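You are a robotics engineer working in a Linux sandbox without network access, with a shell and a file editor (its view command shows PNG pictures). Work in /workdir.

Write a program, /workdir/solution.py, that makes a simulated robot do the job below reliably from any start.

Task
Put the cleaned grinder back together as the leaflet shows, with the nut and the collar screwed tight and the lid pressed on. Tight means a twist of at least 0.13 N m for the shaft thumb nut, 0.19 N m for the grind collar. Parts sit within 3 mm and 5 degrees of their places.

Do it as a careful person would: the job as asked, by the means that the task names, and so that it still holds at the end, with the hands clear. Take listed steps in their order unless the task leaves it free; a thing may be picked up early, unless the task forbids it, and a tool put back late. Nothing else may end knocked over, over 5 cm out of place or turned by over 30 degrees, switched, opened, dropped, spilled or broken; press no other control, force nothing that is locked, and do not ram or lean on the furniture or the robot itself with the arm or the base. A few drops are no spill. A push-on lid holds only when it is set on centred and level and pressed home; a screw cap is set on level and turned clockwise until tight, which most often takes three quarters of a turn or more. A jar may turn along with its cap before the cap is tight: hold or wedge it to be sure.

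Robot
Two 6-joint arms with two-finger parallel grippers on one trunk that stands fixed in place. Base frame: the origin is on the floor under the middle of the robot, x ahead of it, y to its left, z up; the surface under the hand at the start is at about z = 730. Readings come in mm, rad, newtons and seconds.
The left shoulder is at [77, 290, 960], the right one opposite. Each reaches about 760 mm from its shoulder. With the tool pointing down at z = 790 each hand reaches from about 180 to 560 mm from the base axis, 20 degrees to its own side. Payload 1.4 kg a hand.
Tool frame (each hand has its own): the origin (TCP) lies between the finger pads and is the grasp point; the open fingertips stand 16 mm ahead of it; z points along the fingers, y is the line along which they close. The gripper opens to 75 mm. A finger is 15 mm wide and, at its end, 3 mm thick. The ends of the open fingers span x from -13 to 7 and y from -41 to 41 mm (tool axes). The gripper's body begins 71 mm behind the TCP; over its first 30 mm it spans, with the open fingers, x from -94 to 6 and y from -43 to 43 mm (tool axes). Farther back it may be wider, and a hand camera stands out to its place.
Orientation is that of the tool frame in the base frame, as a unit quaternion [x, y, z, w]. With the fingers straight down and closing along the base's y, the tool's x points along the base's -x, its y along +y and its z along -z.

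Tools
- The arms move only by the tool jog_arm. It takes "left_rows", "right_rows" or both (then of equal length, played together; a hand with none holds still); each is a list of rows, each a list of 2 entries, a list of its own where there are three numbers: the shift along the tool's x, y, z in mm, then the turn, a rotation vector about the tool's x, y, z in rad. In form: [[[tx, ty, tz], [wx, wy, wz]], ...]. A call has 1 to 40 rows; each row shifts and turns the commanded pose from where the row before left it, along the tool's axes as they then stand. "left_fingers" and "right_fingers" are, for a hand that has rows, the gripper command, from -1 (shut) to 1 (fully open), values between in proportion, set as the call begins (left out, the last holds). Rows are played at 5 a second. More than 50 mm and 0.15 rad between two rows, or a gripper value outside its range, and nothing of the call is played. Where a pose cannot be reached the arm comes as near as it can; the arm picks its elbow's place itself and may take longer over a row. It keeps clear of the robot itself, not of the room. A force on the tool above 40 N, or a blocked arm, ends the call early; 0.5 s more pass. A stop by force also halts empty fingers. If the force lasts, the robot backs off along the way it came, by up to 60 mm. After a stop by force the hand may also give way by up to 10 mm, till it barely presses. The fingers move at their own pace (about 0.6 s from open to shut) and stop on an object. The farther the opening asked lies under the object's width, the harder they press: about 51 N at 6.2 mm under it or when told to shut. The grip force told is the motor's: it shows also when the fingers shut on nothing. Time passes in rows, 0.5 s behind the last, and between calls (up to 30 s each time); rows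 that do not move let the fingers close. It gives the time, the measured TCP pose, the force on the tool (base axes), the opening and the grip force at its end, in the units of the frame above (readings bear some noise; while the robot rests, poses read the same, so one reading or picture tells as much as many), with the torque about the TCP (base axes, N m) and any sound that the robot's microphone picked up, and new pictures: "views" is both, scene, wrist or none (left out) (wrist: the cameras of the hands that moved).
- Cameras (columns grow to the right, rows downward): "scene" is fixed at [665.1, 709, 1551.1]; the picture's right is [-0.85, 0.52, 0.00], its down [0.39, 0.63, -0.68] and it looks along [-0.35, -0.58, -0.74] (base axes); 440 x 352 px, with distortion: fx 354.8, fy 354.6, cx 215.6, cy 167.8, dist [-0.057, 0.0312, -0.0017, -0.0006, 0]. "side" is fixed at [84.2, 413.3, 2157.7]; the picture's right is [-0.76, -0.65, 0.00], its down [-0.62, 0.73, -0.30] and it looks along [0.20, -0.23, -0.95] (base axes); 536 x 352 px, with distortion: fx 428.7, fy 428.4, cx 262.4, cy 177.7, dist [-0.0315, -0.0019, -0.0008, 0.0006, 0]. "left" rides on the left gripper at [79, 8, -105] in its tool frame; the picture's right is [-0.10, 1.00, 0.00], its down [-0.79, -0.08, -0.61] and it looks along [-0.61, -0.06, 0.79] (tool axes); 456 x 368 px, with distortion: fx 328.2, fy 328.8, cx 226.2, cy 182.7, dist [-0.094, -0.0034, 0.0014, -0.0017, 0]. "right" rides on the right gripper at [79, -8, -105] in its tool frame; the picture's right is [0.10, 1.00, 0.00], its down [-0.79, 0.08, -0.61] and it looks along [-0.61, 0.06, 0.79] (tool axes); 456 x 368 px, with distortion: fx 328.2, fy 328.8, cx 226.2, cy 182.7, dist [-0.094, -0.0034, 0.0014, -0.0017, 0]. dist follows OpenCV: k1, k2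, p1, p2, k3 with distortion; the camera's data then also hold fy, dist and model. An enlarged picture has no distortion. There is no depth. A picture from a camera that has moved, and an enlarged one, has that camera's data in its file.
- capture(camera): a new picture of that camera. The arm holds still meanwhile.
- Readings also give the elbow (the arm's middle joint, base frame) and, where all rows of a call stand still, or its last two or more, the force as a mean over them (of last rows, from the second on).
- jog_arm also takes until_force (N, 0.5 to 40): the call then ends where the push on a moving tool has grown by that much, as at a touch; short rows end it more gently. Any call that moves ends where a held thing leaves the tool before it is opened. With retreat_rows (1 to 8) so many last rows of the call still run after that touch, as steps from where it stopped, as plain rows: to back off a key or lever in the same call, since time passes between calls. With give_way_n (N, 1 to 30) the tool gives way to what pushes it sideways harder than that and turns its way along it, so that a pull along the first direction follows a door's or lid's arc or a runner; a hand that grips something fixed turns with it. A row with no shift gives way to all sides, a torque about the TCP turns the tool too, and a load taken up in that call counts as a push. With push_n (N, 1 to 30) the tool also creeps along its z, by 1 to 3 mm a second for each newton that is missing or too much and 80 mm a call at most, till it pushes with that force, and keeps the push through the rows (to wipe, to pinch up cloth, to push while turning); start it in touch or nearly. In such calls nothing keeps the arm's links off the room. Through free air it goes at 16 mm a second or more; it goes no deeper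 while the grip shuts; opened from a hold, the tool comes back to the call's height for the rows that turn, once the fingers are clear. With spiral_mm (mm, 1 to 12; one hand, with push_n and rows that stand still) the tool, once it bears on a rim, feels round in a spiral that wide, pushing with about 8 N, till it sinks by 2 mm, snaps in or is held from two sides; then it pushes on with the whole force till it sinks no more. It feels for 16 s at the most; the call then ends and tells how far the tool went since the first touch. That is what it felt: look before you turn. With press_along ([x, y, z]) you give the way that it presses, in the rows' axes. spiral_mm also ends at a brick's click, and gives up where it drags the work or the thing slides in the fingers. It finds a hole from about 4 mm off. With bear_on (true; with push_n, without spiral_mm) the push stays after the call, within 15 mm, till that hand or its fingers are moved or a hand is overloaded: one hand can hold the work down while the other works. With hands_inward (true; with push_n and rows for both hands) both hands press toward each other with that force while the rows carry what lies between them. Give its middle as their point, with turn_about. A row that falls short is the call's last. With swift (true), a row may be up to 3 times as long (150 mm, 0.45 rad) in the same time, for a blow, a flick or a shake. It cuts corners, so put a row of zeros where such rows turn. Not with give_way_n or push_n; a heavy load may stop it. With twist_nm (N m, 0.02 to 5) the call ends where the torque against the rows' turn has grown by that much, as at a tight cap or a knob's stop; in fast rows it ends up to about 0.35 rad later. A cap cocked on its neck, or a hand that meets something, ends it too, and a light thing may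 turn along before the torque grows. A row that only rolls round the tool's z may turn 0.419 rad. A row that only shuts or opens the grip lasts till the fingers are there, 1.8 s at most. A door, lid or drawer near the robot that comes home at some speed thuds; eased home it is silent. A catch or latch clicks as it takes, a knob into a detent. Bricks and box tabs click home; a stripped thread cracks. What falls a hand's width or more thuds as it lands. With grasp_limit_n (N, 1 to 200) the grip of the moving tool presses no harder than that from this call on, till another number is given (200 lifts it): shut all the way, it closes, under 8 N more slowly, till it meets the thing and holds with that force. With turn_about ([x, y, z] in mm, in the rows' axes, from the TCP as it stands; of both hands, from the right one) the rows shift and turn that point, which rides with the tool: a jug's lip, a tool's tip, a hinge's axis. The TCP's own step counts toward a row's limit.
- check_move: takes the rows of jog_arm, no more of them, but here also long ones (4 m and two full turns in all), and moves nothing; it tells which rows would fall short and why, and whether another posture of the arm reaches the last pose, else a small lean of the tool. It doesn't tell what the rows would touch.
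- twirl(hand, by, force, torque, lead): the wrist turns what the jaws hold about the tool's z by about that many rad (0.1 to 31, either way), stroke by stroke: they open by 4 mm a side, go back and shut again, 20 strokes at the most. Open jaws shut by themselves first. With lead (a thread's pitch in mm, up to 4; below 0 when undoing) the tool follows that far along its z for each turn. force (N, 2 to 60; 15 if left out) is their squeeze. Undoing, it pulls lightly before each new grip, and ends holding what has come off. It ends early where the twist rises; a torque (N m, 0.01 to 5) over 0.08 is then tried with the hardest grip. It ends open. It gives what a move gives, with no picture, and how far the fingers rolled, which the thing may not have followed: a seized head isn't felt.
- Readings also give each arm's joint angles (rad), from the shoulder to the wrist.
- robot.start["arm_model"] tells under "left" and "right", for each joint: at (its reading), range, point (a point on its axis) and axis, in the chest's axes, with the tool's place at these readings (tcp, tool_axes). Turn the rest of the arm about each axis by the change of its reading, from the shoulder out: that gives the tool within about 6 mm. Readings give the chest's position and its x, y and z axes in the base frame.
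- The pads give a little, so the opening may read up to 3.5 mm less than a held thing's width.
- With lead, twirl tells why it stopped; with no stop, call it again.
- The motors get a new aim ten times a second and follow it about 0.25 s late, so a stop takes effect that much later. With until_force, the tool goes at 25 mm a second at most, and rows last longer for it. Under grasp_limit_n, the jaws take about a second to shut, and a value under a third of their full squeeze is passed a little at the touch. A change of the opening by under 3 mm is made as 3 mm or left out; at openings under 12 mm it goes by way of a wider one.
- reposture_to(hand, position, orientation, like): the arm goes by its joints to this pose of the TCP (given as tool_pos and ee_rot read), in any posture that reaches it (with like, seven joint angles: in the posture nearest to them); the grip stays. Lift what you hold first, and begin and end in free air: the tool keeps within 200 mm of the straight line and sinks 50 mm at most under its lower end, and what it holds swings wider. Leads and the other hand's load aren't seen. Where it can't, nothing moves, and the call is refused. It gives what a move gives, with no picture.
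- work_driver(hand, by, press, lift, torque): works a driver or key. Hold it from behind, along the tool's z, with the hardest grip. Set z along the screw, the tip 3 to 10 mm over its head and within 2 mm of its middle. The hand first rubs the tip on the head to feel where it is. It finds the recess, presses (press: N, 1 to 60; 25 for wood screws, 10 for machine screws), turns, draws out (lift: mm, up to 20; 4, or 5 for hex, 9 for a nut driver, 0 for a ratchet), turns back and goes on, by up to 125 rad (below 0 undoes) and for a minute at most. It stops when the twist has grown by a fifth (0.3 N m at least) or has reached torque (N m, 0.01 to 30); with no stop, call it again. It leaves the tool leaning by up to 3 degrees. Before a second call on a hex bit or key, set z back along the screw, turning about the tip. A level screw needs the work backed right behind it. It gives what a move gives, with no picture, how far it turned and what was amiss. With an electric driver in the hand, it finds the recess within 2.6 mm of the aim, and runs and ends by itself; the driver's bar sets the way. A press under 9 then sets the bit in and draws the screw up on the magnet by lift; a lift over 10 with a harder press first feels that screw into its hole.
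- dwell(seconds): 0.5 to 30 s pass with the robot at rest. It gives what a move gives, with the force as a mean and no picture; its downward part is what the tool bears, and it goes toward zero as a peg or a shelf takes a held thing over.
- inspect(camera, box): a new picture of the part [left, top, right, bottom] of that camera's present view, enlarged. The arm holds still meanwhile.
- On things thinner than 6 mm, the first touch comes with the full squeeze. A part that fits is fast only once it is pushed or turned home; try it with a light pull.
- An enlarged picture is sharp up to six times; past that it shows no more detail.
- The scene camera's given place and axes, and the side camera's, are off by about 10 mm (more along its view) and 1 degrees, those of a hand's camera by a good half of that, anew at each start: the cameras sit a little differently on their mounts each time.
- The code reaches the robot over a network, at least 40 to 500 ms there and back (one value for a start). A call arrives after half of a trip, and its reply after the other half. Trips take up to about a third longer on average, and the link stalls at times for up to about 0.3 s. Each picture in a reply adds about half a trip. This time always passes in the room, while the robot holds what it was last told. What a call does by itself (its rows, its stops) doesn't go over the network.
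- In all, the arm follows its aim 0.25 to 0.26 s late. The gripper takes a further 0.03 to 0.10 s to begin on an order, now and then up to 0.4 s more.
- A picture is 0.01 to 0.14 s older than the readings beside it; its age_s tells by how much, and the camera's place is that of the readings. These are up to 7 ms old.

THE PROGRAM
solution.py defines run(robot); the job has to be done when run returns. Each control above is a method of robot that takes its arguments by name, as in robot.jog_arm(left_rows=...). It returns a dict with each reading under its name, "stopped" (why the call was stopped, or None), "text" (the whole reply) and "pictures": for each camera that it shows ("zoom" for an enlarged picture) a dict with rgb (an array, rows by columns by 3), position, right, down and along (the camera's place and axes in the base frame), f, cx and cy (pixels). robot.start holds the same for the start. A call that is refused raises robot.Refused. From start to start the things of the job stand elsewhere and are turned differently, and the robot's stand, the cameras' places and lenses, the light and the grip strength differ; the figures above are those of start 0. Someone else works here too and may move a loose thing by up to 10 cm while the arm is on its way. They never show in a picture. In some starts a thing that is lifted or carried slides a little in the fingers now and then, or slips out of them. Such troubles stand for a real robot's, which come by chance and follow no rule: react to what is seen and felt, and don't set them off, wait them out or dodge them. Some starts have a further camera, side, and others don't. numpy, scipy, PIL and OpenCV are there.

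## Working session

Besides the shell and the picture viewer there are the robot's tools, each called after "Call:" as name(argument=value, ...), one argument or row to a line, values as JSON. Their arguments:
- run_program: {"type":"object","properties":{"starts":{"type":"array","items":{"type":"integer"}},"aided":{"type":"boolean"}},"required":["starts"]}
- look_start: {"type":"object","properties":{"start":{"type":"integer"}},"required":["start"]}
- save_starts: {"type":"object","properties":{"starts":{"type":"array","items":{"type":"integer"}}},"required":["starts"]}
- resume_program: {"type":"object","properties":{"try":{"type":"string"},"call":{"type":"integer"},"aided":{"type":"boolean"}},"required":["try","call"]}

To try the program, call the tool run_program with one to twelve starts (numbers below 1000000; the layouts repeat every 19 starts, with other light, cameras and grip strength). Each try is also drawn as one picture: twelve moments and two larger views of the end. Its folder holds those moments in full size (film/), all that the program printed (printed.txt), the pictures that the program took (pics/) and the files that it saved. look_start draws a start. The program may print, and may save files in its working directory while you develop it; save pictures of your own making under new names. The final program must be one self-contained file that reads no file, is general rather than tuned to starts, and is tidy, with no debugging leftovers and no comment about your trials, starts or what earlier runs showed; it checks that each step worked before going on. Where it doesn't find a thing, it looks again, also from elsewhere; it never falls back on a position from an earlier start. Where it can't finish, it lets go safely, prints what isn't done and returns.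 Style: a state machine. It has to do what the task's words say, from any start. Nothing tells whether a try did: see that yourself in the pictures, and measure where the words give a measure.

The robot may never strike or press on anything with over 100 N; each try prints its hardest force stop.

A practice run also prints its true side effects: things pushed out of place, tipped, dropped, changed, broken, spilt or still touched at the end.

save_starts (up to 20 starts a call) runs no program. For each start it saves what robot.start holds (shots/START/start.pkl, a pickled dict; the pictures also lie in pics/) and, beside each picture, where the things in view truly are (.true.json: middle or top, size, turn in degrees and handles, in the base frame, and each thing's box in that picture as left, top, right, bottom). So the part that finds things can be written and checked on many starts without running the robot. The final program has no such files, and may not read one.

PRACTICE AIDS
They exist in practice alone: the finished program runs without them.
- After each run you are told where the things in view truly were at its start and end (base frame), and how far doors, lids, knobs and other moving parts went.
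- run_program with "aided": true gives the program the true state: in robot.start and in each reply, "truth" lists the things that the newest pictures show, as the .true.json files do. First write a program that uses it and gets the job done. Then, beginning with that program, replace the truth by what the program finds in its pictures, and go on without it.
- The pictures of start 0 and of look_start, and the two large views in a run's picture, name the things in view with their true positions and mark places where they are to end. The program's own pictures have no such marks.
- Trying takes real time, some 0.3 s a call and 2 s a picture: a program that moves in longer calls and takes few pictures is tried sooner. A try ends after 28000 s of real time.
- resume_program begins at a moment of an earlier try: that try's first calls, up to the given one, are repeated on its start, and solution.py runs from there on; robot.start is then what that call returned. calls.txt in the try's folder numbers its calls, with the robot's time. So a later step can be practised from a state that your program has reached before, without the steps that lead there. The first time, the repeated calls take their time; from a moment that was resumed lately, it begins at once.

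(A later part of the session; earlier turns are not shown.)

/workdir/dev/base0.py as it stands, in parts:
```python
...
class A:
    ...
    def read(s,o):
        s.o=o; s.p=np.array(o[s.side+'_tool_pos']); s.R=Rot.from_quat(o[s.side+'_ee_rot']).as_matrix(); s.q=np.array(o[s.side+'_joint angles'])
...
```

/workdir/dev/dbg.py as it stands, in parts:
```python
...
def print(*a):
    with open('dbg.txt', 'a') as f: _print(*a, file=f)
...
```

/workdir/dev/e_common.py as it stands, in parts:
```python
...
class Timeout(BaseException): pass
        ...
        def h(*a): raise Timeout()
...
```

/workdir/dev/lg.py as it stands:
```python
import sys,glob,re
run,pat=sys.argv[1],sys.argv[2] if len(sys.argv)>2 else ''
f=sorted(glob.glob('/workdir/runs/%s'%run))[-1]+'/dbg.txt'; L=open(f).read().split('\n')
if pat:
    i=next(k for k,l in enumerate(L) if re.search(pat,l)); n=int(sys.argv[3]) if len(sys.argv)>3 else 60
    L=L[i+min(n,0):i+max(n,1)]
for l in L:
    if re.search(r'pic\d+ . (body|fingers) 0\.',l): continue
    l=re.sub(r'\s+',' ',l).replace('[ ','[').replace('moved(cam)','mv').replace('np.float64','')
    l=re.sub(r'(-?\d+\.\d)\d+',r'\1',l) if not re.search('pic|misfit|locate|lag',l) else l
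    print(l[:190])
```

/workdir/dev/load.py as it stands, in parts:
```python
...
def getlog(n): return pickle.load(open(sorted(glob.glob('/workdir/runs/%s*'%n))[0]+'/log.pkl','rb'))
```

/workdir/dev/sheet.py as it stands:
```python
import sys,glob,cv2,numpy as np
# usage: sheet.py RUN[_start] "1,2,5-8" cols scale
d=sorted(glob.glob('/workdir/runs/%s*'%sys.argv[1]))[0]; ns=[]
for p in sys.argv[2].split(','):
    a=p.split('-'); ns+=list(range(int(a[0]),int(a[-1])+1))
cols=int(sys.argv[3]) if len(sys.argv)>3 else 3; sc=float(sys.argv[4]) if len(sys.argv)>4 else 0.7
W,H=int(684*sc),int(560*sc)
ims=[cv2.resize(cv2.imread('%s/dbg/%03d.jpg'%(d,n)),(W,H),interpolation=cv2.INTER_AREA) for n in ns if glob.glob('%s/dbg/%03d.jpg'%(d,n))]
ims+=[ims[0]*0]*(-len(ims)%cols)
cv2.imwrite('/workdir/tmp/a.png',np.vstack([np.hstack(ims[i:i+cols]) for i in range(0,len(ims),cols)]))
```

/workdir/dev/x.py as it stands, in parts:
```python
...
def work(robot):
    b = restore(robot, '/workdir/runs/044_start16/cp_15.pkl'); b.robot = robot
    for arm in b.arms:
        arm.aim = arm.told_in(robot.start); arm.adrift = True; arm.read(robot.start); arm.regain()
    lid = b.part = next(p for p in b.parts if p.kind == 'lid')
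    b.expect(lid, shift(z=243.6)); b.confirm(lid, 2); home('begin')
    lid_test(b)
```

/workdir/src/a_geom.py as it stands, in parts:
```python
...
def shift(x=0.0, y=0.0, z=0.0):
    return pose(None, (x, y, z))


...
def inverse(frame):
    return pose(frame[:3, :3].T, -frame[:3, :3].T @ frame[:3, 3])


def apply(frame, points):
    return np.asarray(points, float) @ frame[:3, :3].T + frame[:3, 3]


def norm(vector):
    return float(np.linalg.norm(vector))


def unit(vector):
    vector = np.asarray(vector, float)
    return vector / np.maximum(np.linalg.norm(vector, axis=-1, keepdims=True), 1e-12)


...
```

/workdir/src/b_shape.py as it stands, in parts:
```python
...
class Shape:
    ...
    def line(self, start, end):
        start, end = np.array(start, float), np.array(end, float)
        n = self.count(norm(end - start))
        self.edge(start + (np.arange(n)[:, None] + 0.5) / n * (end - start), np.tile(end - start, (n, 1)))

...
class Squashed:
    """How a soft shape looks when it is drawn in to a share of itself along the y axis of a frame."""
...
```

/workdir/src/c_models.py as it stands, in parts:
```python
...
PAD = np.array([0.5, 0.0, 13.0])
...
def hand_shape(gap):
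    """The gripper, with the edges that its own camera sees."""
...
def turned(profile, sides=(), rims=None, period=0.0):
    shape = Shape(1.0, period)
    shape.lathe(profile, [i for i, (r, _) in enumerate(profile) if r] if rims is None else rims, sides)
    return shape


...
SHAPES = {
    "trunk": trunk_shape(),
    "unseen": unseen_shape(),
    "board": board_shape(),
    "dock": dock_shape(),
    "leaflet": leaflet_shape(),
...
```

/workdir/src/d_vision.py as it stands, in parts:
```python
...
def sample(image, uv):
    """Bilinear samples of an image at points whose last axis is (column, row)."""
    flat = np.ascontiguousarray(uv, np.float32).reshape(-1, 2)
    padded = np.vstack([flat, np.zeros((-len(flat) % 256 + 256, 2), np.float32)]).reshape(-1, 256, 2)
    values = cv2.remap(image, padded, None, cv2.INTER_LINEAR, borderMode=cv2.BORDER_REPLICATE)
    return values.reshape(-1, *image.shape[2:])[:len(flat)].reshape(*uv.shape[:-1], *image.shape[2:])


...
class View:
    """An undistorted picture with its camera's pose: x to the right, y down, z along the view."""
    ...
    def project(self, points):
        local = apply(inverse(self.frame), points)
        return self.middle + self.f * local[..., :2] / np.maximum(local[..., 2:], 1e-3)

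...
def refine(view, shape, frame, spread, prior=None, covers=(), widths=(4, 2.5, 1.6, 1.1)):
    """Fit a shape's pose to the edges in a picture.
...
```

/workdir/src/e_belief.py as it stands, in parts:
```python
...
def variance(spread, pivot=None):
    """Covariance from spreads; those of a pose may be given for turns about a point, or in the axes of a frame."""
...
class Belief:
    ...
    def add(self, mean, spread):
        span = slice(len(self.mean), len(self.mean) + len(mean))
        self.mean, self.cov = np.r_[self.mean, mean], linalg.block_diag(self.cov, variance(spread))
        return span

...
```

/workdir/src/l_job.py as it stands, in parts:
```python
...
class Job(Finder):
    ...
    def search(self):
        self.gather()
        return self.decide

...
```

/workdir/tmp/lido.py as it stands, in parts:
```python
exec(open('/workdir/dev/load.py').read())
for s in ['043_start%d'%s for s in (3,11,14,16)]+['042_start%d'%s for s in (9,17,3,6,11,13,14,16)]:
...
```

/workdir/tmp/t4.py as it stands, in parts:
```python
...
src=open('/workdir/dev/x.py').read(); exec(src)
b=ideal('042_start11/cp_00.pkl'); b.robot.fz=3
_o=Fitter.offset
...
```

```bash
cd /workdir; python3 dev/sheet.py 042_start6 "180-185" 3 0.68; python3 dev/lg.py 042_start6 '== fetch bellows' 22 | cut -c1-150; sed -n '/^class Squashed/,/^def /p' src/*.py
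```

```text
== fetch bellows [c1224 t1841 r2811]
 plan_grasp 0.0s ('right', 1.4, 7.4, 21.4, 'pitch 40/40', 'pad [0. 24.3 33.5]')
 pic180 r bellows 0.66/472 mv [0.3 0.4 -0.6] err [-1.8 1.8 0.6] tilt 0.1/0
 plan_grasp 0.0s ('right', 1.4, 7.4, 21.4, 'pitch 40/40', 'pad [0. 24.3 33.5]')
 grip ((21.4),) -> 21.3 read-aim [1.0 0.5 1.1]
 settle miss [-0.8 -0.8 -1.1] bias [0. 0. 0.]
 pic181 r bellows 0.62/516 mv [0.4 -0.5 -0.2] err [-1.8 1.9 0.6] tilt 0.1/0
 grip ((12.4),) -> 12.3 read-aim [0.8 0.4 1.3]
 grip ((12.4),) -> 12.3 read-aim [1.2 0.5 0.6]
 settle miss [-0.7 -0.3 0.0] bias [-0.3 -0.2 -0.5]
 grip (0, 20) -> 5.3 read-aim [1.4 0.4 0.7]
== seat bellows [c1236 t1858 r2822]
 pic182 r body FAIL mv [0. 0. 0.] err [-1.4 1.6 0.2] tilt 3.8/4
 pic182 r collar 0.74/173 mv [1.8 0.4 -0.5] err [-1.3 2.4 0.3] tilt 4.0/4
 pic182 r hopper 0.70/354 mv [-0.3 0.3 -1.1] err [-1.1 1.5 0.6] tilt 4.7/4
 pic182 r bellows 0.64/425 mv [-0.3 -0.9 2.6] err [3. 4.2 -0.8] tilt 5.1/5
 pic183 r body FAIL mv [0. 0. 0.] err [-1.5 1.7 0.2] tilt 3.8/4
 pic183 r collar 0.69/90 mv [-0.8 -0.3 -0.5] err [-1.4 2.3 0.3] tilt 3.9/4
 pic183 r hopper 0.75/369 mv [0.2 -0.3 -0. ] err [-1. 1.5 0.5] tilt 4.5/4
 pic183 r bellows 0.52/426 mv [-0. -0.2 -0.3] err [3.5 3.2 -1.5] tilt 3.9/4
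 pic184 l body FAIL mv [0. 0. 0.] err [-1.6 1.7 0.2] tilt 3.8/4
 pic184 l collar FAIL mv [0. 0. 0.] err [-1.4 2.3 0.3] tilt 3.9/4
class Squashed:
    """How a soft shape looks when it is drawn in to a share of itself along the y axis of a frame."""

    def __init__(self, shape, frame, share):
        self.shape, self.period, self.low, self.high = shape, shape.period, shape.low, shape.high
        self.warp, self.back = (frame @ np.diag([1, factor, 1, 1]) @ inverse(frame) for factor in (share, 1 / share))

    def edges_from(self, eye):
        points, tangents = self.shape.edges_from(apply(self.back, eye))
        return apply(self.warp, points), tangents @ self.warp[:3, :3].T

    def hides(self, points, eye):
        return self.shape.hides(apply(self.back, points), apply(self.back, eye))


# ---------------------------------------------------------------- the hand, the grinder and its parts

TABLE, BOARD = 730.0, 740.0
TURN = 2 * math.pi

# Sections of a finger: z, front x, back x, and from half the opening out: pad, front edge, back edge.
FINGER = np.array([(16.0, 6.95, -3.3, -0.57, 2.8, 2.8), (-10.55, 7.0, -27.85, 0.89, 7.65, 6.6),
                   (-34.0, 7.2, -49.5, 2.18, 17.15, 14.1), (-52.4, 7.45, -70.0, 3.2, 24.6, 21.0),
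                   (-70.2, 7.9, -85.0, 4.2, 24.0, 21.0)])
HAND_BALLS = np.array([(x, y, z, 8) for x in np.linspace(-87, -1, 8) for y in np.linspace(-36, 36, 7) for z in (-78, -94)] +
                      [(-44, 0, -115, 35), (-44, 0, -150, 35), (-85, 0, -118, 28),
                       (82, 0, -110, 28), (50, 0, -132, 16), (15, 0, -148, 16)], float)
# The hand as the robot's own check for collisions sees it.
COARSE_HAND = np.array([(x, side * y, z, r) for side in (1, -1) for x, y, z, r in (
    (-9, 39, 9, 19), (5, 56, -40, 12), (-20, 63, -70, 14), (-74, 52, -58, 19), (-35, 55, -31, 13),
    (-35, 5, -140, 37), (32, 5, -140, 17), (71, 13, -107, 17), (90, 16, -112, 13))], float)
PAD = np.array([0.5, 0.0, 13.0])


@functools.lru_cache(64)
def hand_shape(gap):
```

View /workdir/tmp/a.png

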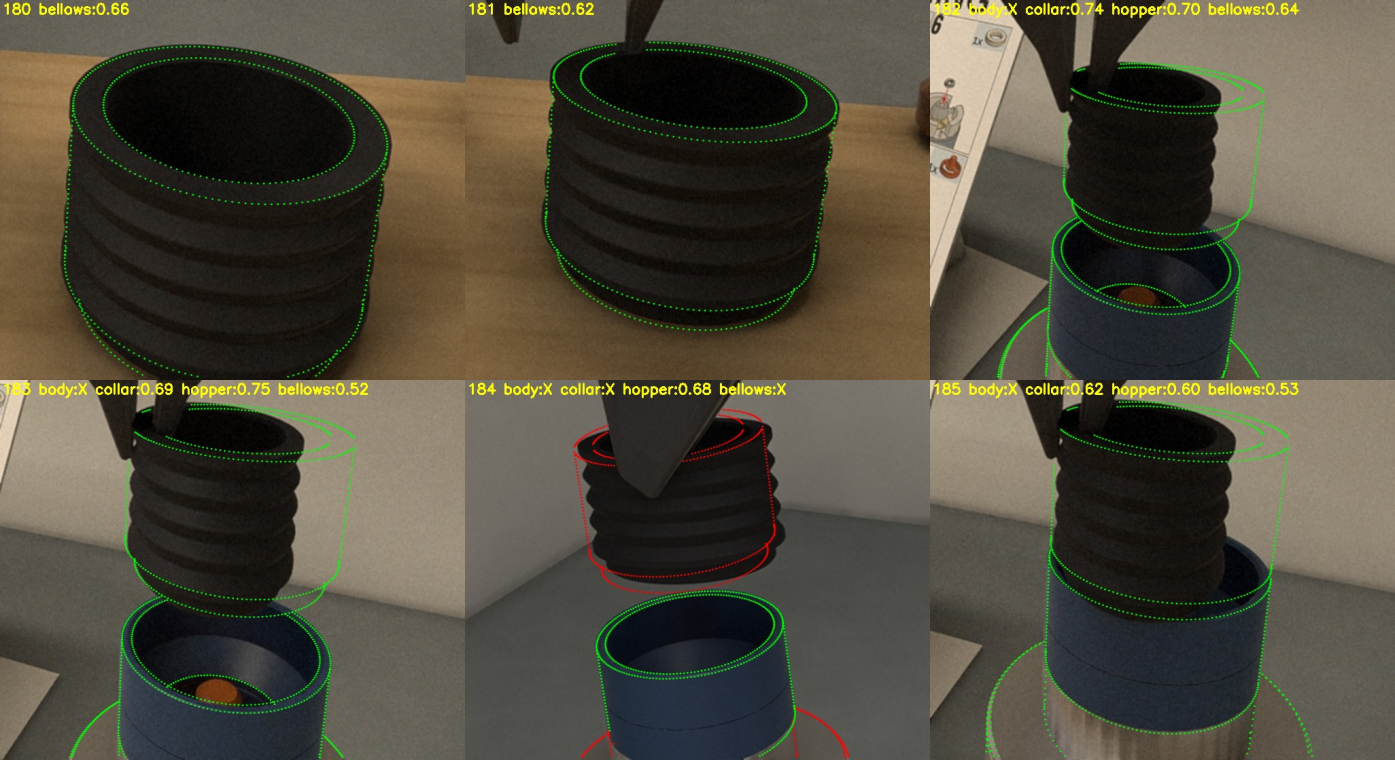

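```bash
cd /workdir; sed -n 1,190p src/b_shape.py; sed -n '/^def turned/,/^def /p' src/c_models.py
```

```text
# ---------------------------------------------------------------- solid models

def polygon_distance(outline, points):
    """Signed distance of plane points from a polygon, below zero inside."""
    a, b = outline, np.roll(outline, -1, axis=0)
    nearest = np.full(points.shape[:-1], np.inf)
    inside = np.zeros(points.shape[:-1], bool)
    for p, q in zip(a, b):
        along, rel = q - p, points - p
        share = np.clip(rel @ along / max(along @ along, 1e-12), 0, 1)
        nearest = np.minimum(nearest, np.linalg.norm(rel - share[..., None] * along, axis=-1))
        if along[1]:
            inside ^= ((p[1] > points[..., 1]) != (q[1] > points[..., 1])) & \
                      (rel[..., 0] < rel[..., 1] * along[0] / along[1])
    return np.where(inside, -nearest, nearest)


def beyond(points, low, high):
    """How far points lie outside a box along one of its axes."""
    apart = np.abs(points - (low + high) / 2) - (high - low) / 2
    return np.maximum(np.maximum(apart[:, 0], apart[:, 1]), apart[:, 2])


class Section:
    """A polygon's signed distance, as a table."""

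    BORDER = 6.0

    def __init__(self, outline):
        self.outline = np.array(outline, float)
        self.low = self.outline.min(axis=0) - self.BORDER
        self.high = self.outline.max(axis=0) + self.BORDER
        self.cell, self.table = max(0.25, math.sqrt(np.prod(self.high - self.low)) / 400), None

    def distance(self, a, b):
        if self.table is None:
            axes = [np.arange(lo, hi + self.cell, self.cell) for lo, hi in zip(self.low, self.high)]
            self.table = polygon_distance(self.outline, np.stack(np.meshgrid(*axes, indexing="ij"), -1))
        near_a, near_b = np.clip(a, self.low[0], self.high[0]), np.clip(b, self.low[1], self.high[1])
        rows = ((near_a - self.low[0]) / self.cell + 0.5).astype(int)
        columns = ((near_b - self.low[1]) / self.cell + 0.5).astype(int)
        return self.table[rows, columns] + np.hypot(a - near_a, b - near_b)


class Shape:
    """A rigid thing: solids for hiding and colliding, and edges that show in pictures.

    It looks the same after a turn by `period` about its z; 0 stands for any turn.
    """

    def __init__(self, spacing=1.5, period=0.0):
        self.spacing, self.period = spacing, period
        self.solids, self.flanks = [], []
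        self.points, self.tangents = np.zeros((0, 3)), np.zeros((0, 3))
        self.low, self.high = np.full(3, np.inf), np.full(3, -np.inf)

    def solid(self, distance, low, high):
        self.solids.append((distance, np.array(low, float), np.array(high, float)))
        self.low, self.high = np.minimum(self.low, low), np.maximum(self.high, high)

    def edge(self, points, tangents):
        self.points = np.vstack([self.points, points])
        self.tangents = np.vstack([self.tangents, unit(tangents)])

    def count(self, length):
        return max(2, round(length / self.spacing))

    def line(self, start, end):
        start, end = np.array(start, float), np.array(end, float)
        n = self.count(norm(end - start))
        self.edge(start + (np.arange(n)[:, None] + 0.5) / n * (end - start), np.tile(end - start, (n, 1)))

    def circle(self, radius, z, centre=(0, 0), arc=(0, 2 * math.pi)):
        n = self.count(max(radius, 4) * (arc[1] - arc[0]))
        angles = arc[0] + (np.arange(n) + 0.5) / n * (arc[1] - arc[0])
        c, s = np.cos(angles), np.sin(angles)
        self.edge(np.c_[centre[0] + radius * c, centre[1] + radius * s, np.full(n, z)], np.c_[-s, c, 0 * c])

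    def fluted(self, radius, depth, lobes, z, phase=0.0):
        n = self.count(2 * math.pi * radius)
        angles = np.arange(n) / n * 2 * math.pi
        radii = radius + depth * np.cos(lobes * angles + phase)
        points = np.c_[radii * np.cos(angles), radii * np.sin(angles), np.full(n, z)]
        self.edge(points, np.roll(points, -1, axis=0) - np.roll(points, 1, axis=0))

    def lathe(self, profile, rims=(), sides=(), centre=(0, 0), arc=(0, 2 * math.pi)):
        """A turned solid.  Rims are the profile's corners that show, sides the stretches that give an outline."""
        section = Section([(r if r else -20, z) for r, z in profile])
        middle, half = (arc[0] + arc[1]) / 2, (arc[1] - arc[0]) / 2

        def distance(p):
            x, y = p[..., 0] - centre[0], p[..., 1] - centre[1]
            radius = np.hypot(x, y)
            result = section.distance(radius, p[..., 2])
            if half < 3.14:
                aside = np.abs(wrap(np.arctan2(y, x) - middle)) - half
                aside = radius * np.sin(np.clip(aside, -1.5, 1.5))
                result = np.where((result > 0) & (aside > 0), np.hypot(result, aside), np.maximum(result, aside))
            return result

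        extent = [(centre[0] + r * math.cos(angle), centre[1] + r * math.sin(angle), z)
                  for r, z in profile for angle in np.linspace(*arc, 49)]
        self.solid(distance, np.min(extent, axis=0), np.max(extent, axis=0))
        for i in rims:
            self.circle(*profile[i], centre, arc)
        for i in sides:
            self.flanks.append((np.array(centre, float), profile[i], profile[i + 1], middle, half))

    def prism(self, outline, foot, top, frame=np.eye(4), levels=(), corners=()):
        """An outline drawn up along z; it shows at the given levels and upright at the given corners."""
        section, back = Section(outline), inverse(frame)

        def distance(p):
            p = apply(back, p)
            flat = section.distance(p[..., 0], p[..., 1])
            rise = np.maximum(foot - p[..., 2], p[..., 2] - top)
            return np.where((flat > 0) & (rise > 0), np.hypot(flat, rise), np.maximum(flat, rise))

        ends = apply(frame, [(x, y, z) for x, y in outline for z in (foot, top)])
        self.solid(distance, ends.min(axis=0), ends.max(axis=0))
        for z in levels:
            for a, b in zip(outline, list(outline[1:]) + [outline[0]]):
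                self.line(*apply(frame, [(*a, z), (*b, z)]))
        for i in corners:
            self.line(*apply(frame, [(*outline[i], foot), (*outline[i], top)]))

    def box(self, xs, ys, zs, frame=np.eye(4), shown=True):
        outline = [(xs[0], ys[0]), (xs[1], ys[0]), (xs[1], ys[1]), (xs[0], ys[1])]
        self.prism(outline, *zs, frame, zs if shown else (), range(4) if shown else ())

    def hull(self, corners):
        """The convex solid with these corners."""
        planes = np.unique(ConvexHull(corners).equations.round(6), axis=0)
        self.solid(lambda p: (p @ planes[:, :3].T + planes[:, 3]).max(axis=-1),
                   np.min(corners, axis=0), np.max(corners, axis=0))

    def path(self, corners):
        for start, end in zip(corners, corners[1:]):
            self.line(start, end)

    def distance(self, points, within=6.0):
        """Signed distance of points from the thing, cut off at `within`: one number, or one for each point."""
        result = np.zeros(len(points)) + within
        near = np.nonzero(beyond(points, self.low, self.high) < result)[0]
        points = points[near]
        for distance, low, high in self.solids if len(near) else ():
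            close = beyond(points, low, high) < np.maximum(result[near], 0)
            if close.any():
                result[near[close]] = np.minimum(result[near[close]], distance(points[close]))
        return result

    def edges_from(self, eye):
        """Points and tangents of the edges and of the outline seen from a place."""
        points, tangents = [self.points], [self.tangents]
        for centre, (r0, z0), (r1, z1), middle, half in self.flanks:
            away = eye[:2] - centre
            cosine = (r0 + (r1 - r0) / (z1 - z0) * (eye[2] - z0)) / max(norm(away), 1e-6)
            n = self.count(math.hypot(r1 - r0, z1 - z0))
            for sign in (-1, 1) if abs(cosine) < 0.95 else ():
                angle = heading(away) + sign * math.acos(cosine)
                if abs(wrap(angle - middle)) <= half:
                    out = np.array([math.cos(angle), math.sin(angle)])
                    start, end = np.append(centre + r0 * out, z0), np.append(centre + r1 * out, z1)
                    points.append(start + (np.arange(n)[:, None] + 0.5) / n * (end - start))
                    tangents.append(np.tile(unit(end - start), (n, 1)))
        return np.vstack(points), np.vstack(tangents)

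    def hides(self, points, eye, margin=-0.3):
        """Which points the thing hides from a place; all in its own frame."""
        rays = eye - points
        lengths = np.linalg.norm(rays, axis=1)
        rays = rays / lengths[:, None]
        with np.errstate(divide="ignore", invalid="ignore"):
            a, b = (self.low - max(margin, 0) - points) / rays, (self.high + max(margin, 0) - points) / rays
        enter = np.maximum(np.nanmax(np.minimum(a, b), axis=1), 0.3)
        leave = np.minimum(np.nanmin(np.maximum(a, b), axis=1), lengths)
        hidden = np.zeros(len(points), bool)
        live = np.nonzero(enter < leave)[0]
        travelled = enter[live]
        while len(live):
            room = self.distance(points[live] + travelled[:, None] * rays[live], 8.0) - margin
            hidden[live[room < 0]] = True
            travelled = travelled + np.maximum(room, 0.7)
            going = (room >= 0) & (travelled < leave[live])
            live, travelled = live[going], travelled[going]
        return hidden


def turned(profile, sides=(), rims=None, period=0.0):
    shape = Shape(1.0, period)
    shape.lathe(profile, [i for i, (r, _) in enumerate(profile) if r] if rims is None else rims, sides)
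    return shape


def rounded(x, half_x, half_y, radius):
```

```bash
cd /workdir; cat src/d_vision.py; cat dev/load.py
```

```text
# ---------------------------------------------------------------- pictures and model fitting

def sample(image, uv):
    """Bilinear samples of an image at points whose last axis is (column, row)."""
    flat = np.ascontiguousarray(uv, np.float32).reshape(-1, 2)
    padded = np.vstack([flat, np.zeros((-len(flat) % 256 + 256, 2), np.float32)]).reshape(-1, 256, 2)
    values = cv2.remap(image, padded, None, cv2.INTER_LINEAR, borderMode=cv2.BORDER_REPLICATE)
    return values.reshape(-1, *image.shape[2:])[:len(flat)].reshape(*uv.shape[:-1], *image.shape[2:])


def camera_frame(picture):
    axes = np.array([picture["right"], picture["down"], picture["along"]]).T
    return pose(Rotation.from_matrix(axes).as_matrix(), picture["position"])


def hidden_by(covers, points, eye):
    """Which points are hidden from a place by things given as (shape, pose, margin)."""
    hidden = np.zeros(len(points), bool)
    if not len(points):
        return hidden
    start = points.mean(axis=0)
    ray, width = eye - start, np.linalg.norm(points - start, axis=1).max()
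    for shape, frame, margin in covers:
        middle = apply(frame, (shape.low + shape.high) / 2) - start
        if norm(middle - ray * min(max(middle @ ray / (ray @ ray), 0), 1)) < width + norm(shape.high - shape.low) / 2:
            back = inverse(frame)
            hidden[~hidden] = shape.hides(apply(back, points[~hidden]), apply(back, eye), margin)
    return hidden


class View:
    """An undistorted picture with its camera's pose: x to the right, y down, z along the view."""

    BINS = 8

    def __init__(self, picture, frame=None):
        self.rgb, self.f = picture["rgb"], picture["f"]
        self.middle = np.array([picture["cx"], picture["cy"]])
        if picture.get("dist") is not None:
            lens, plain = (np.array([(self.f, 0, self.middle[0]), (0, fy, self.middle[1]), (0, 0, 1)])
                           for fy in (picture.get("fy", self.f), self.f))
            self.rgb = cv2.undistort(self.rgb, lens, np.array(picture["dist"], float), None, plain)
        self.told = camera_frame(picture)
        self.frame = self.told if frame is None else frame
        self.size = np.array(self.rgb.shape[1::-1])
        self.responses = {}

    def tone(self):
        return cv2.GaussianBlur(np.log(self.rgb.astype(np.float32) + 30) * 100, (0, 0), 0.7)

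    def cut(self, point=None, radius=0.0):
        """A fresh view of this picture, or of its part within some millimetres of a point."""
        low, high = np.zeros(2, int), self.size
        if point is not None:
            uv, reach = self.project(point), radius * self.scale(point) + 12
            low, high = np.clip(uv - reach, 0, self.size - 16).astype(int), np.clip(uv + reach, 16, self.size).astype(int)
        part = copy.copy(self)
        vars(part).pop("tone", None)
        part.rgb, part.responses = self.rgb[low[1]:high[1], low[0]:high[0]], {}
        part.middle, part.size = self.middle - low, high - low
        return part

    def look_up(self, values, points):
        """What a map of the picture, at any size, holds for points; nothing outside the picture."""
        uv = self.project(points)
        return self.holds(uv) * sample(values.astype(np.float32), (uv + 0.5) * values.shape[1] / self.size[0] - 0.5)

    def pixels(self, step):
        """The middles of the picture's blocks of so many pixels."""
        return np.stack(np.meshgrid(*((np.arange(size // step) + 0.5) * step - 0.5 for size in self.size)), -1)

    @property
    def eye(self):
        return self.frame[:3, 3]

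    def project(self, points):
        local = apply(inverse(self.frame), points)
        return self.middle + self.f * local[..., :2] / np.maximum(local[..., 2:], 1e-3)

    def ray(self, uv):
        flat = (np.asarray(uv, float) - self.middle) / self.f
        return unit(np.concatenate([flat, np.ones_like(flat[..., :1])], -1) @ self.frame[:3, :3].T)

    def ground(self, uv, z):
        ray = self.ray(uv)
        return self.eye + ray * ((z - self.eye[2]) / np.minimum(ray[..., 2:], -0.01))

    def holds(self, uv, border=2):
        return ((uv >= border) & (uv <= self.size - 1 - border)).all(axis=-1)

    def scale(self, points):
        """Pixels to the millimetre at points."""
        return self.f / np.maximum((points - self.eye) @ self.frame[:3, 2], 1.0)

    def normals(self, points, tangents):
        uv = self.project(points)
        along = self.project(points + 0.05 * tangents) - uv
        return uv, unit(along)[:, ::-1] * (1, -1), np.linalg.norm(along, axis=1) / 0.05

    def edges(self, shape, frame, covers=(), border=2, most=1500):
        """The shape's edges that show, in its own frame."""
        eye = apply(inverse(frame), self.eye)
        points, tangents = shape.edges_from(eye)
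        placed = apply(frame, points)
        uv, _, stretch = self.normals(placed, tangents @ frame[:3, :3].T)
        keep = self.holds(uv, border) & (stretch > 0.3 * self.scale(placed))
        keep &= np.cumsum(keep) % (1 + keep.sum() // most) == 0
        keep[keep] = ~shape.hides(points[keep], eye)
        keep[keep] = ~hidden_by(covers, placed[keep], self.eye)
        return points[keep], tangents[keep]

    def response(self, shrink):
        """For each direction, how much edge there is at or next to each pixel of the shrunk picture."""
        if shrink not in self.responses:
            tone = cv2.GaussianBlur(self.tone, (0, 0), 0.3 + 0.25 * shrink)
            dx, dy = (cv2.Sobel(tone, cv2.CV_32F, *order, scale=1 / 8) for order in ((1, 0), (0, 1)))
            xx, yy, xy = (dx * dx).mean(axis=2), (dy * dy).mean(axis=2), (dx * dy).mean(axis=2)
            strength = np.sqrt(xx + yy)
            angle = 0.5 * np.arctan2(2 * xy, xx - yy)
            grid, across = self.pixels(1), np.stack([np.cos(angle), np.sin(angle)], -1)
            crest = (strength >= sample(strength, grid + across)) & (strength >= sample(strength, grid - across))
            strength = crest * strength ** 2 / (strength ** 2 + 2.5 ** 2)
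            maps = []
            for k in range(self.BINS):
                layer = strength * np.maximum(np.cos(2 * angle - 2 * math.pi * k / self.BINS), 0) ** 3
                layer = cv2.dilate(layer.astype(np.float32), np.ones((shrink | 1, shrink | 1)))[::shrink, ::shrink]
                layer = np.maximum(layer, 0.7 * cv2.dilate(layer, np.ones((3, 3))))
                maps.append(layer - 0.6 * cv2.blur(layer, (13, 13)))
            self.responses[shrink] = np.array(maps)
        return self.responses[shrink]

    def slide(self, points, tangents, reach, shrink=2):
        """Score of edges for each shift in the picture of up to `reach` pixels, and the shifts."""
        maps = self.response(shrink)
        r = max(1, round(reach / shrink))
        uv, normal, _ = self.normals(points, tangents)
        bins = np.round(np.arctan2(normal[:, 1], normal[:, 0]) / math.pi * self.BINS).astype(int) % self.BINS
        total = np.zeros((2 * r + 1, 2 * r + 1), np.float32)
        for (u, v), k in zip(np.round(uv / shrink).astype(int).tolist(), bins.tolist()):
            left, top = max(u - r, 0), max(v - r, 0)
            patch = maps[k, top:max(v + r + 1, 0), left:max(u + r + 1, 0)]
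            total[top - v + r:top - v + r + patch.shape[0], left - u + r:left - u + r + patch.shape[1]] += patch
        return total / max(len(uv), 12), np.arange(-r, r + 1) * shrink

    def crests(self, uv, normal, reach):
        """Offsets along the normals at which the colour changes most, and how clear each is."""
        steps = np.arange(-reach - 1.5, reach + 2)
        tangent = normal[:, ::-1] * (1, -1)
        grid = (uv[:, None, None] + steps[:, None, None] * normal[:, None, None]
                + np.array([-1.5, 0, 1.5])[:, None] * tangent[:, None, None])
        profile = sample(self.tone, grid).mean(axis=2)
        slope = np.sqrt((np.diff(profile, axis=1) ** 2).mean(axis=2))
        before, here, after = slope[:, :-2], slope[:, 1:-1], slope[:, 2:]
        crest = (here > before) & (here >= after)
        offsets = steps[1:-2] + 0.5 + 0.5 * (before - after) / np.minimum(before - 2 * here + after, -1e-6) * crest
        return offsets, crest * here ** 2 / (here ** 2 + 3.0 ** 2)


def match(view, points, tangents, width):
    """For each edge point: its normal in the picture, the offset to the likeliest crest, and its weight."""
    uv, normal, _ = view.normals(points, tangents)
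    offsets, clear = view.crests(uv, normal, math.ceil(2.5 * width))
    weights = clear * np.exp(-0.5 * (offsets / width) ** 2)
    best = weights.argmax(axis=1)
    rows = np.arange(len(uv))
    return normal, offsets[rows, best], weights[rows, best] * view.holds(uv)


class Fit:
    """A shape's pose as fitted to a picture; `info` is what the picture alone tells about it."""

    def __init__(self, frame, score, points, info):
        self.frame, self.score, self.points, self.count, self.info = frame, score, points, len(points), info


def refine(view, shape, frame, spread, prior=None, covers=(), widths=(4, 2.5, 1.6, 1.1)):
    """Fit a shape's pose to the edges in a picture.

    The pose is drawn toward `prior`, with the given spreads of its six freedoms (or their information matrix).
    """
    prior = frame if prior is None else prior
    spread = np.asarray(spread, float)
    stiffness = np.diag(spread ** -2.0) if spread.ndim == 1 else spread
    info = np.zeros((6, 6))
    for stage, width in enumerate(widths):
        if stage in (0, len(widths) - 2):
            points, tangents = view.edges(shape, frame, covers)
            if len(points) < 8:
                return Fit(frame, 0.0, points, info)
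        for _ in range(3):
            placed = apply(frame, points)
            normal, offset, weight = match(view, placed, tangents @ frame[:3, :3].T, width)
            local = apply(inverse(view.frame), placed)
            pull = np.c_[normal, -(normal * local[:, :2]).sum(axis=1) / local[:, 2]] * (view.f / local[:, 2:])
            pull = pull @ view.frame[:3, :3].T @ frame[:3, :3]
            jacobian = np.c_[pull, np.cross(points, pull)]
            weight = weight * min(1, 60 / len(points)) / max(0.6 * width, 0.8) ** 2
            info = jacobian.T @ (jacobian * weight[:, None])
            off = inverse(prior) @ frame
            step = np.linalg.solve(info + stiffness,
                                   jacobian.T @ (weight * offset) - stiffness @ np.r_[off[:3, 3], rotvec(off)])
            frame = frame @ twist(step)
    score = match(view, apply(frame, points), tangents @ frame[:3, :3].T, widths[-1])[2].mean()
    return Fit(frame, float(score), points, info)


def search(view, shape, guesses, reach, covers=(), keep=3, level=False):
    """The likeliest poses among guesses that may each be off by `reach` mm across the view.

    With `level` they are moved in their own height, else at their distance from the camera.
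    """
    found = []
    for frame in guesses:
        points, tangents = view.edges(shape, frame, covers, -reach * view.scale(frame[:3, 3]), 350)
        if len(points) < 8:
            continue
        points, tangents = apply(frame, points), tangents @ frame[:3, :3].T
        middle = points.mean(axis=0)
        scale = view.scale(middle)
        total, shifts = view.slide(points, tangents, reach * scale, int(np.clip(round(0.7 * scale), 1, 3)))
        rows, columns = np.nonzero(total == cv2.dilate(total, np.ones((7, 7))))
        for i in np.argsort(-total[rows, columns])[:keep]:
            uv = view.project(middle) + (shifts[columns[i]], shifts[rows[i]])
            ray = view.ray(uv)
            if level:
                place = view.ground(uv, middle[2])
            else:
                place = view.eye + ray * view.f / scale / (ray @ view.frame[:3, 2])
            found.append((float(total[rows[i], columns[i]]), shift(*(place - middle)) @ frame))
    return [frame for _, frame in sorted(found, key=lambda item: -item[0])[:keep]]


def variants(shape, cov, centre):
    """Small turns about a point that cover the doubt about a shape's rotation."""
    step = np.clip(4 / norm((shape.high - shape.low)[:2]), 0.06, 0.14)
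    span = min(2.2 * math.sqrt(cov[5, 5]), shape.period / 2)
    turns = [np.outer(np.arange(-(span // step), span // step + 1) * step, UP)]
    values, axes = np.linalg.eigh(cov[3:5, 3:5])
    for value, axis in zip(values, axes.T):
        count = 2.2 * math.sqrt(max(value, 0)) // 0.18
        turns.append(np.outer(np.arange(-count, count + 1) * 0.18, np.r_[axis, 0]))
    return [shift(*centre) @ spin(*(a + b)) @ spin(*yaw) @ shift(*-centre) for yaw, a, b in itertools.product(*turns)]
import glob,pickle,sys,time
for f in sorted(glob.glob('/workdir/src/*.py')): exec(compile(open(f).read(),f,'exec'))
np.set_printoptions(precision=2,suppress=True,linewidth=200)
def getlog(n): return pickle.load(open(sorted(glob.glob('/workdir/runs/%s*'%n))[0]+'/log.pkl','rb'))
```

```bash
cd /workdir; export OMP_NUM_THREADS=1 OPENBLAS_NUM_THREADS=1; cat > tmp/b1.py <<'EOF'
exec(open('/workdir/dev/load.py').read())
rows=[]
c=[]
for run in ('044_start11','044_start14','044_start16','044_start3','042_start9','042_start13','042_start14','042_start11'):
    for e in getlog(run):
        if e['kind']=='bellows' and e['ok']:
            p=e['pic']; d=p['position']-apply(e['frame'],(0,0,19)); el=math.degrees(math.asin(unit(d)@e['frame'][:3,2]))
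            held=min(norm(h[1][:3,3]-apply(e['frame'],(0,0,30))) for h in e['hands'])<45
            if not held: c.append((abs(el),run,e))
c.sort(key=lambda x:x[0]); seen=set()
for el,run,e in c:
    if run in seen: continue
    seen.add(run); p=e['pic']; p['rgb']=cv2.imdecode(p['jpg'],1); v=View(p); F=e['frame']
    side=unit(np.cross(F[:3,2],v.eye-F[:3,3])); k=6
    r,z=np.meshgrid(np.arange(-35,35,1/k),np.arange(45,-6,-1/k))
    P=F[:3,3]+r[...,None]*side+z[...,None]*F[:3,2]
    im=sample(v.rgb,v.project(P)); im=(255*(im/255.)**0.5).astype(np.uint8)[...,::-1].copy()
    for zz in range(0,41,5): cv2.line(im,(0,int((45-zz)*k)),(14,int((45-zz)*k)),(0,255,0),1)
    for rr in (-28,28): cv2.line(im,(int((35+rr)*k),0),(int((35+rr)*k),400),(0,255,0),1)
    cv2.putText(im,'%s p%d el %.0f'%(run,e['n'],el),(20,14),0,.5,(0,0,255),1); rows.append(im)
cv2.imwrite('tmp/a.png',np.vstack([np.hstack(rows[:3]),np.hstack(rows[3:6])]))
EOF
python3 tmp/b1.py
```

```text
(no output)
```

View /workdir/tmp/a.png

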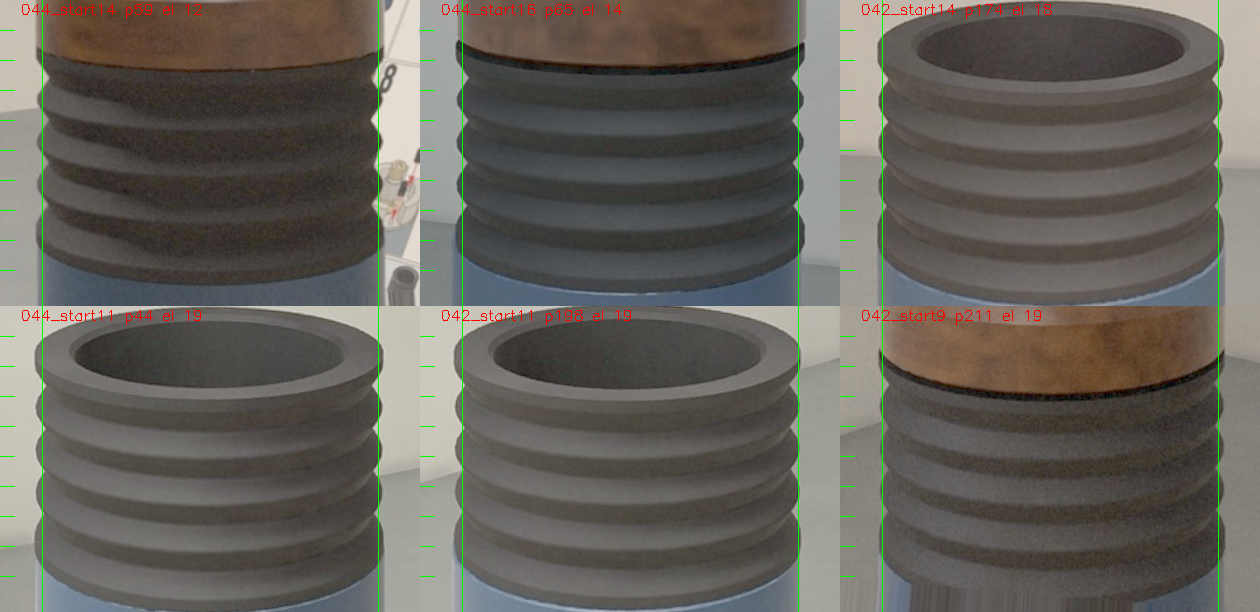

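```bash
cd /workdir; export OMP_NUM_THREADS=1 OPENBLAS_NUM_THREADS=1; cat > tmp/b2.py <<'EOF'
exec(open('/workdir/dev/load.py').read())
E=[]
for run in ('044_start11','044_start14','044_start16','044_start3','042_start9','042_start13','042_start6','042_start17','042_start3'):
    L=[e for e in getlog(run) if e['kind']=='bellows' and e['ok'] and min(norm(h[1][:3,3]-apply(e['frame'],(0,0,30))) for h in e['hands'])>45]
    for e in L[:5]:
        p=e['pic']; p['rgb']=cv2.imdecode(p['jpg'],1); v=View(p)
        cov=[(SHAPES[k],F,.3) for k,F in e['things'] if k not in('bellows','board')]+[(hand_shape(round(g)),F,.8) for g,F in e['hands']]
        E.append((v,e['frame'],cov))
print(len(E))
def make(R=28.5,Rv=25.7,z0=7.8,c0=14,dc=7.1,z1=35.8,ri=22.5,rs=25,zb=6,valleys=False,bands=True,sides=True,dv=0):
    cs=[c0,c0+dc,c0+2*dc]; zs=[z0]+cs+[z1]
    prof=[(ri,0),(rs,0),(rs,zb),(R,zb),(R,z0)]
    for a,b in zip(zs,zs[1:]): prof+=[(Rv,(a+b)/2+dv),(R,b)]
    prof+=[(R,38),(ri,38)]
    rims=[0,1,3,6,8,10,13,14]+[4,12]*bands+[5,7,9,11]*valleys
    return turned(prof,(1,3,12) if sides else (),rims)
def ev(S):
    r=[refine(v,S,F,[2]*3+[.04]*3,None,cov) for v,F,cov in E]
    return np.mean([f.score for f in r]),np.min([f.score for f in r]),np.mean([f.count for f in r])
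print('old',ev(SHAPES['bellows']))
for k in ({},dict(valleys=True),dict(bands=False)): print(k,ev(make(**k)),flush=True)
P=dict(R=28.5,z0=7.8,c0=14,dc=7.1,z1=35.8,ri=22.5,rs=25,zb=6)
for k in P:
    vals=P[k]+np.array([-2,-1,0,1,2])*(0.15 if k=='dc' else 0.3)
    sc=[ev(make(**{**P,k:x}))[0] for x in vals]; P[k]=float(vals[np.argmax(sc)]); print(k,vals,np.round(sc,3)*100,flush=True)
print(P,ev(make(**P)))
EOF
time python3 tmp/b2.py
```

```text
45
old (np.float64(0.7036100933978295), np.float64(0.5655638409688578), np.float64(447.53333333333336))
{} (np.float64(0.5349370835400941), np.float64(0.4477826050769353), np.float64(442.93333333333334))
{'valleys': True} (np.float64(0.529637963343402), np.float64(0.43010262024377965), np.float64(485.1111111111111))
{'bands': False} (np.float64(0.5512902062203677), np.float64(0.4796322555897505), np.float64(661.0222222222222))
R [27.9 28.2 28.5 28.8 29.1] [52.3 53.9 53.5 53.5 52.1]
z0 [7.2 7.5 7.8 8.1 8.4] [53.2 53.2 53.9 54.2 54.3]
c0 [13.4 13.7 14.  14.3 14.6] [52.9 53.4 54.3 55.4 57.1]
dc [6.8  6.95 7.1  7.25 7.4 ] [56.  56.2 57.1 58.2 58.5]
z1 [35.2 35.5 35.8 36.1 36.4] [57.6 58.1 58.5 58.8 57.9]
ri [21.9 22.2 22.5 22.8 23.1] [53.7 55.9 58.8 59.4 55.2]
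rs [24.4 24.7 25.  25.3 25.6] [59.8 59.5 59.4 59.2 59.2]
zb [5.4 5.7 6.  6.3 6.6] [57.9 58.4 59.8 61.2 61.5]
{'R': 28.2, 'z0': 8.4, 'c0': 14.6, 'dc': 7.3999999999999995, 'z1': 36.099999999999994, 'ri': 22.8, 'rs': 24.4, 'zb': 6.6} (np.float64(0.6153253236015116), np.float64(0.4803869704445309), np.float64(450.6222222222222))
real	0m48.651s
user	0m48.557s
sys	0m0.084s
```

```bash
cd /workdir; export OMP_NUM_THREADS=1 OPENBLAS_NUM_THREADS=1; cat > tmp/b3.py <<'EOF'
exec(open('/workdir/dev/load.py').read())
def make(R=28.4,Rv=25.7,z0=8.2,c0=14.4,dc=7.2,z1=36,ri=22.7,rs=24.8,zb=6.4,ribs=True):
    cs=[c0,c0+dc,c0+2*dc]; zs=[z0]+cs+[z1]
    prof=[(ri,0),(rs,0),(rs,zb),(R,zb),(R,z0)]
    for a,b in zip(zs,zs[1:]): prof+=[(Rv,(a+b)/2),(R,b)]
    prof+=[(R,38),(ri,38)]
    return turned(prof,(1,3,12),[0,1,3,13,14]+[6,8,10]*ribs)
models=[SHAPES['bellows'],make(),make(ribs=False)]
def tr(e,name): return np.array([t['centre'] for t in e['truth'] if name in t['name']][0])
for run in ('042_start6','042_start16','042_start17','042_start3','042_start9','042_start13','042_start14','042_start11','044_start16','044_start3'):
    n={True:0,False:0}
    for e in getlog(run):
        if e['kind']!='bellows': continue
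        g,H=min(e['hands'],key=lambda h:norm(h[1][:3,3]-apply(e['frame'],(0,0,30))))
        if g>10 or norm(H[:3,3]-apply(e['frame'],(0,0,30)))>45: continue
        p=e['pic']; own=norm(p['position']-H[:3,3])<150
        if n[own]>=1+(run=='042_start6'): continue
        n[own]+=1
        p['rgb']=cv2.imdecode(p['jpg'],1); v=View(p); F=e['frame']
        cov=[(SHAPES[k],G,.3) for k,G in e['things'] if k not in('bellows','board')]+[(hand_shape(round(g)),G,.8) for g,G in e['hands']]
        hop=[G for k,G in e['things'] if k=='hopper'][0]; off=apply(hop,(0,0,18))-tr(e,'hopper'); true=tr(e,'rubber')+off
        pads=inverse(F)@H@shift(*PAD); st=np.linalg.inv(variance((3,.5,3,.05,.1,.05),pads)); out=''
        for S in models:
            best=[]
            for share in np.arange(.66,.92,.04):
                Q=Squashed(S,pads,share); starts=[F]+([] if own else search(v,Q,[F],7,cov))
                best+=[(f.score,share,f) for f in [refine(v,Q,s,st,F,cov,(8,4,2,1.1) if own else (4,2.5,1.6,1.1)) for s in starts]]
            sc,share,f=max(best,key=lambda x:x[0]); d=(apply(f.frame,(0,0,19))-true)
            hx=unit(H[:3,0]*(1,1,0)); out+=' | %.2f sq %.2f x %.1f y %.1f z %.1f'%(sc,share,d@hx,d@H[:3,1],d[2])
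        d=apply(F,(0,0,19))-true
        print(run[2:],e['n'],'own' if own else 'wat','gap %.1f was x %.1f y %.1f z %.1f'%(g,d@hx,d@H[:3,1],d[2]),out,flush=True)
EOF
time python3 tmp/b3.py
```

```text
2_start6 182 own gap 5.0 was x -4.8 y 1.1 z -1.5  | 0.59 sq 0.74 x -2.9 y 0.7 z -0.9 | 0.58 sq 0.74 x -2.8 y 0.5 z -1.0 | 0.63 sq 0.74 x -2.6 y 0.6 z -0.9
2_start6 183 own gap 5.0 was x -4.8 y 0.8 z -2.0  | 0.61 sq 0.74 x -3.4 y 0.7 z -1.4 | 0.64 sq 0.74 x -4.4 y 0.6 z -1.7 | 0.65 sq 0.74 x -3.4 y 0.5 z -1.4
2_start6 184 wat gap 5.0 was x -3.8 y 1.0 z -2.0  | 0.57 sq 0.66 x -0.2 y 0.3 z 0.1 | 0.48 sq 0.66 x 0.1 y 0.7 z 0.1 | 0.62 sq 0.66 x 0.3 y 0.9 z 0.1
2_start6 186 wat gap 5.0 was x -3.7 y 0.4 z -2.0  | 0.57 sq 0.66 x -0.4 y 0.3 z 0.4 | 0.46 sq 0.66 x -0.1 y -0.1 z 0.3 | 0.61 sq 0.66 x 0.4 y 1.0 z 0.5
2_start16 211 own gap 5.0 was x 0.3 y 0.4 z 0.1  | 0.75 sq 0.74 x 2.2 y 0.3 z 1.5 | 0.66 sq 0.74 x 0.4 y 0.6 z 0.4 | 0.76 sq 0.74 x 0.1 y 0.5 z 0.4
2_start16 212 wat gap 5.0 was x -0.4 y 0.6 z 0.4  | 0.67 sq 0.78 x 0.2 y 0.5 z 1.1 | 0.70 sq 0.70 x -0.1 y 0.4 z 0.2 | 0.73 sq 0.74 x 0.4 y 1.5 z 0.9
2_start17 181 own gap 5.3 was x -4.4 y -0.0 z -1.7  | 0.61 sq 0.74 x -2.1 y 0.0 z -0.8 | 0.61 sq 0.74 x -3.8 y 0.3 z -1.3 | 0.63 sq 0.74 x -1.7 y 0.3 z -0.8
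2_start17 183 wat gap 5.2 was x -1.1 y -0.7 z -0.0  | 0.59 sq 0.74 x 0.2 y -0.5 z 0.5 | 0.57 sq 0.74 x 0.3 y -0.6 z 0.6 | 0.61 sq 0.78 x 0.6 y -1.1 z 0.8
2_start3 171 own gap 4.7 was x 2.0 y -0.3 z 0.8  | 0.72 sq 0.74 x 0.2 y -0.0 z 0.3 | 0.62 sq 0.70 x 4.3 y -0.5 z 2.3 | 0.73 sq 0.70 x 4.6 y -0.4 z 2.5
2_start3 174 wat gap 4.7 was x 0.4 y -0.2 z 0.1  | 0.61 sq 0.66 x -0.7 y -0.1 z 0.7 | 0.55 sq 0.66 x 0.3 y -0.4 z 0.6 | 0.62 sq 0.66 x -0.4 y -0.2 z 0.6
2_start9 189 own gap 4.8 was x 9.9 y 1.5 z -19.5  | 0.74 sq 0.74 x 9.7 y 1.6 z -19.7 | 0.69 sq 0.74 x 9.9 y 1.7 z -19.8 | 0.79 sq 0.74 x 10.0 y 1.6 z -19.7
2_start9 193 wat gap 4.8 was x 0.4 y -0.1 z 0.2  | 0.66 sq 0.74 x 1.0 y 0.0 z 0.4 | 0.63 sq 0.66 x 0.8 y -0.5 z -0.2 | 0.69 sq 0.78 x 1.2 y -0.2 z 0.7
2_start13 166 own gap 4.6 was x 1.6 y -0.2 z 1.5  | 0.78 sq 0.74 x 3.5 y -0.5 z 2.8 | 0.69 sq 0.74 x 2.1 y -0.2 z 2.0 | 0.78 sq 0.74 x 2.5 y -0.3 z 2.1
2_start13 168 wat gap 4.6 was x 0.1 y -0.1 z -0.3  | 0.70 sq 0.78 x 0.2 y -0.3 z -0.0 | 0.66 sq 0.70 x 0.1 y -0.5 z -0.4 | 0.73 sq 0.82 x 0.6 y -0.1 z 0.2
2_start14 168 own gap 4.9 was x -1.6 y -1.7 z -0.4  | 0.74 sq 0.78 x -0.8 y -1.8 z 0.1 | 0.64 sq 0.74 x 3.1 y -1.4 z 2.3 | 0.74 sq 0.74 x 3.1 y -1.4 z 2.3
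2_start14 169 wat gap 4.9 was x -0.2 y -2.0 z 0.6  | 0.69 sq 0.78 x -0.1 y -2.2 z 0.7 | 0.67 sq 0.70 x 0.9 y -2.4 z 0.2 | 0.72 sq 0.78 x -0.3 y -1.9 z 0.7
2_start11 189 own gap 4.8 was x 1.1 y -0.2 z 0.2  | 0.73 sq 0.74 x 2.5 y -0.5 z 1.3 | 0.67 sq 0.74 x 1.4 y -0.2 z 0.6 | 0.75 sq 0.74 x 1.3 y -0.2 z 0.6
2_start11 191 wat gap 4.8 was x 0.2 y 0.3 z -0.5  | 0.72 sq 0.74 x -0.2 y 0.3 z -0.4 | 0.63 sq 0.66 x -0.0 y -0.2 z -1.0 | 0.74 sq 0.74 x -0.2 y 0.5 z -0.4
4_start16 28 own gap 4.7 was x 0.8 y -0.2 z 0.2  | 0.73 sq 0.74 x 0.8 y -0.6 z 0.7 | 0.64 sq 0.74 x -0.6 y -0.4 z -0.2 | 0.75 sq 0.74 x -0.9 y -0.4 z -0.2
4_start16 31 wat gap 4.7 was x -0.3 y 0.5 z -0.6  | 0.71 sq 0.74 x -0.0 y 0.6 z -0.2 | 0.62 sq 0.74 x 0.1 y 0.3 z -0.2 | 0.76 sq 0.74 x 0.2 y 0.8 z -0.2
4_start3 30 own gap 4.5 was x -2.1 y 0.8 z -0.0  | 0.76 sq 0.74 x -1.1 y 0.9 z 0.5 | 0.72 sq 0.74 x -2.5 y 0.5 z -0.4 | 0.75 sq 0.74 x -1.0 y 0.8 z 0.1
4_start3 31 wat gap 4.5 was x -0.3 y 0.9 z 0.7  | 0.66 sq 0.70 x -0.6 y 0.1 z 0.9 | 0.67 sq 0.70 x -0.4 y 0.3 z 0.7 | 0.77 sq 0.70 x -0.5 y -0.2 z 0.9
real	0m38.552s
user	0m38.406s
sys	0m0.144s
```

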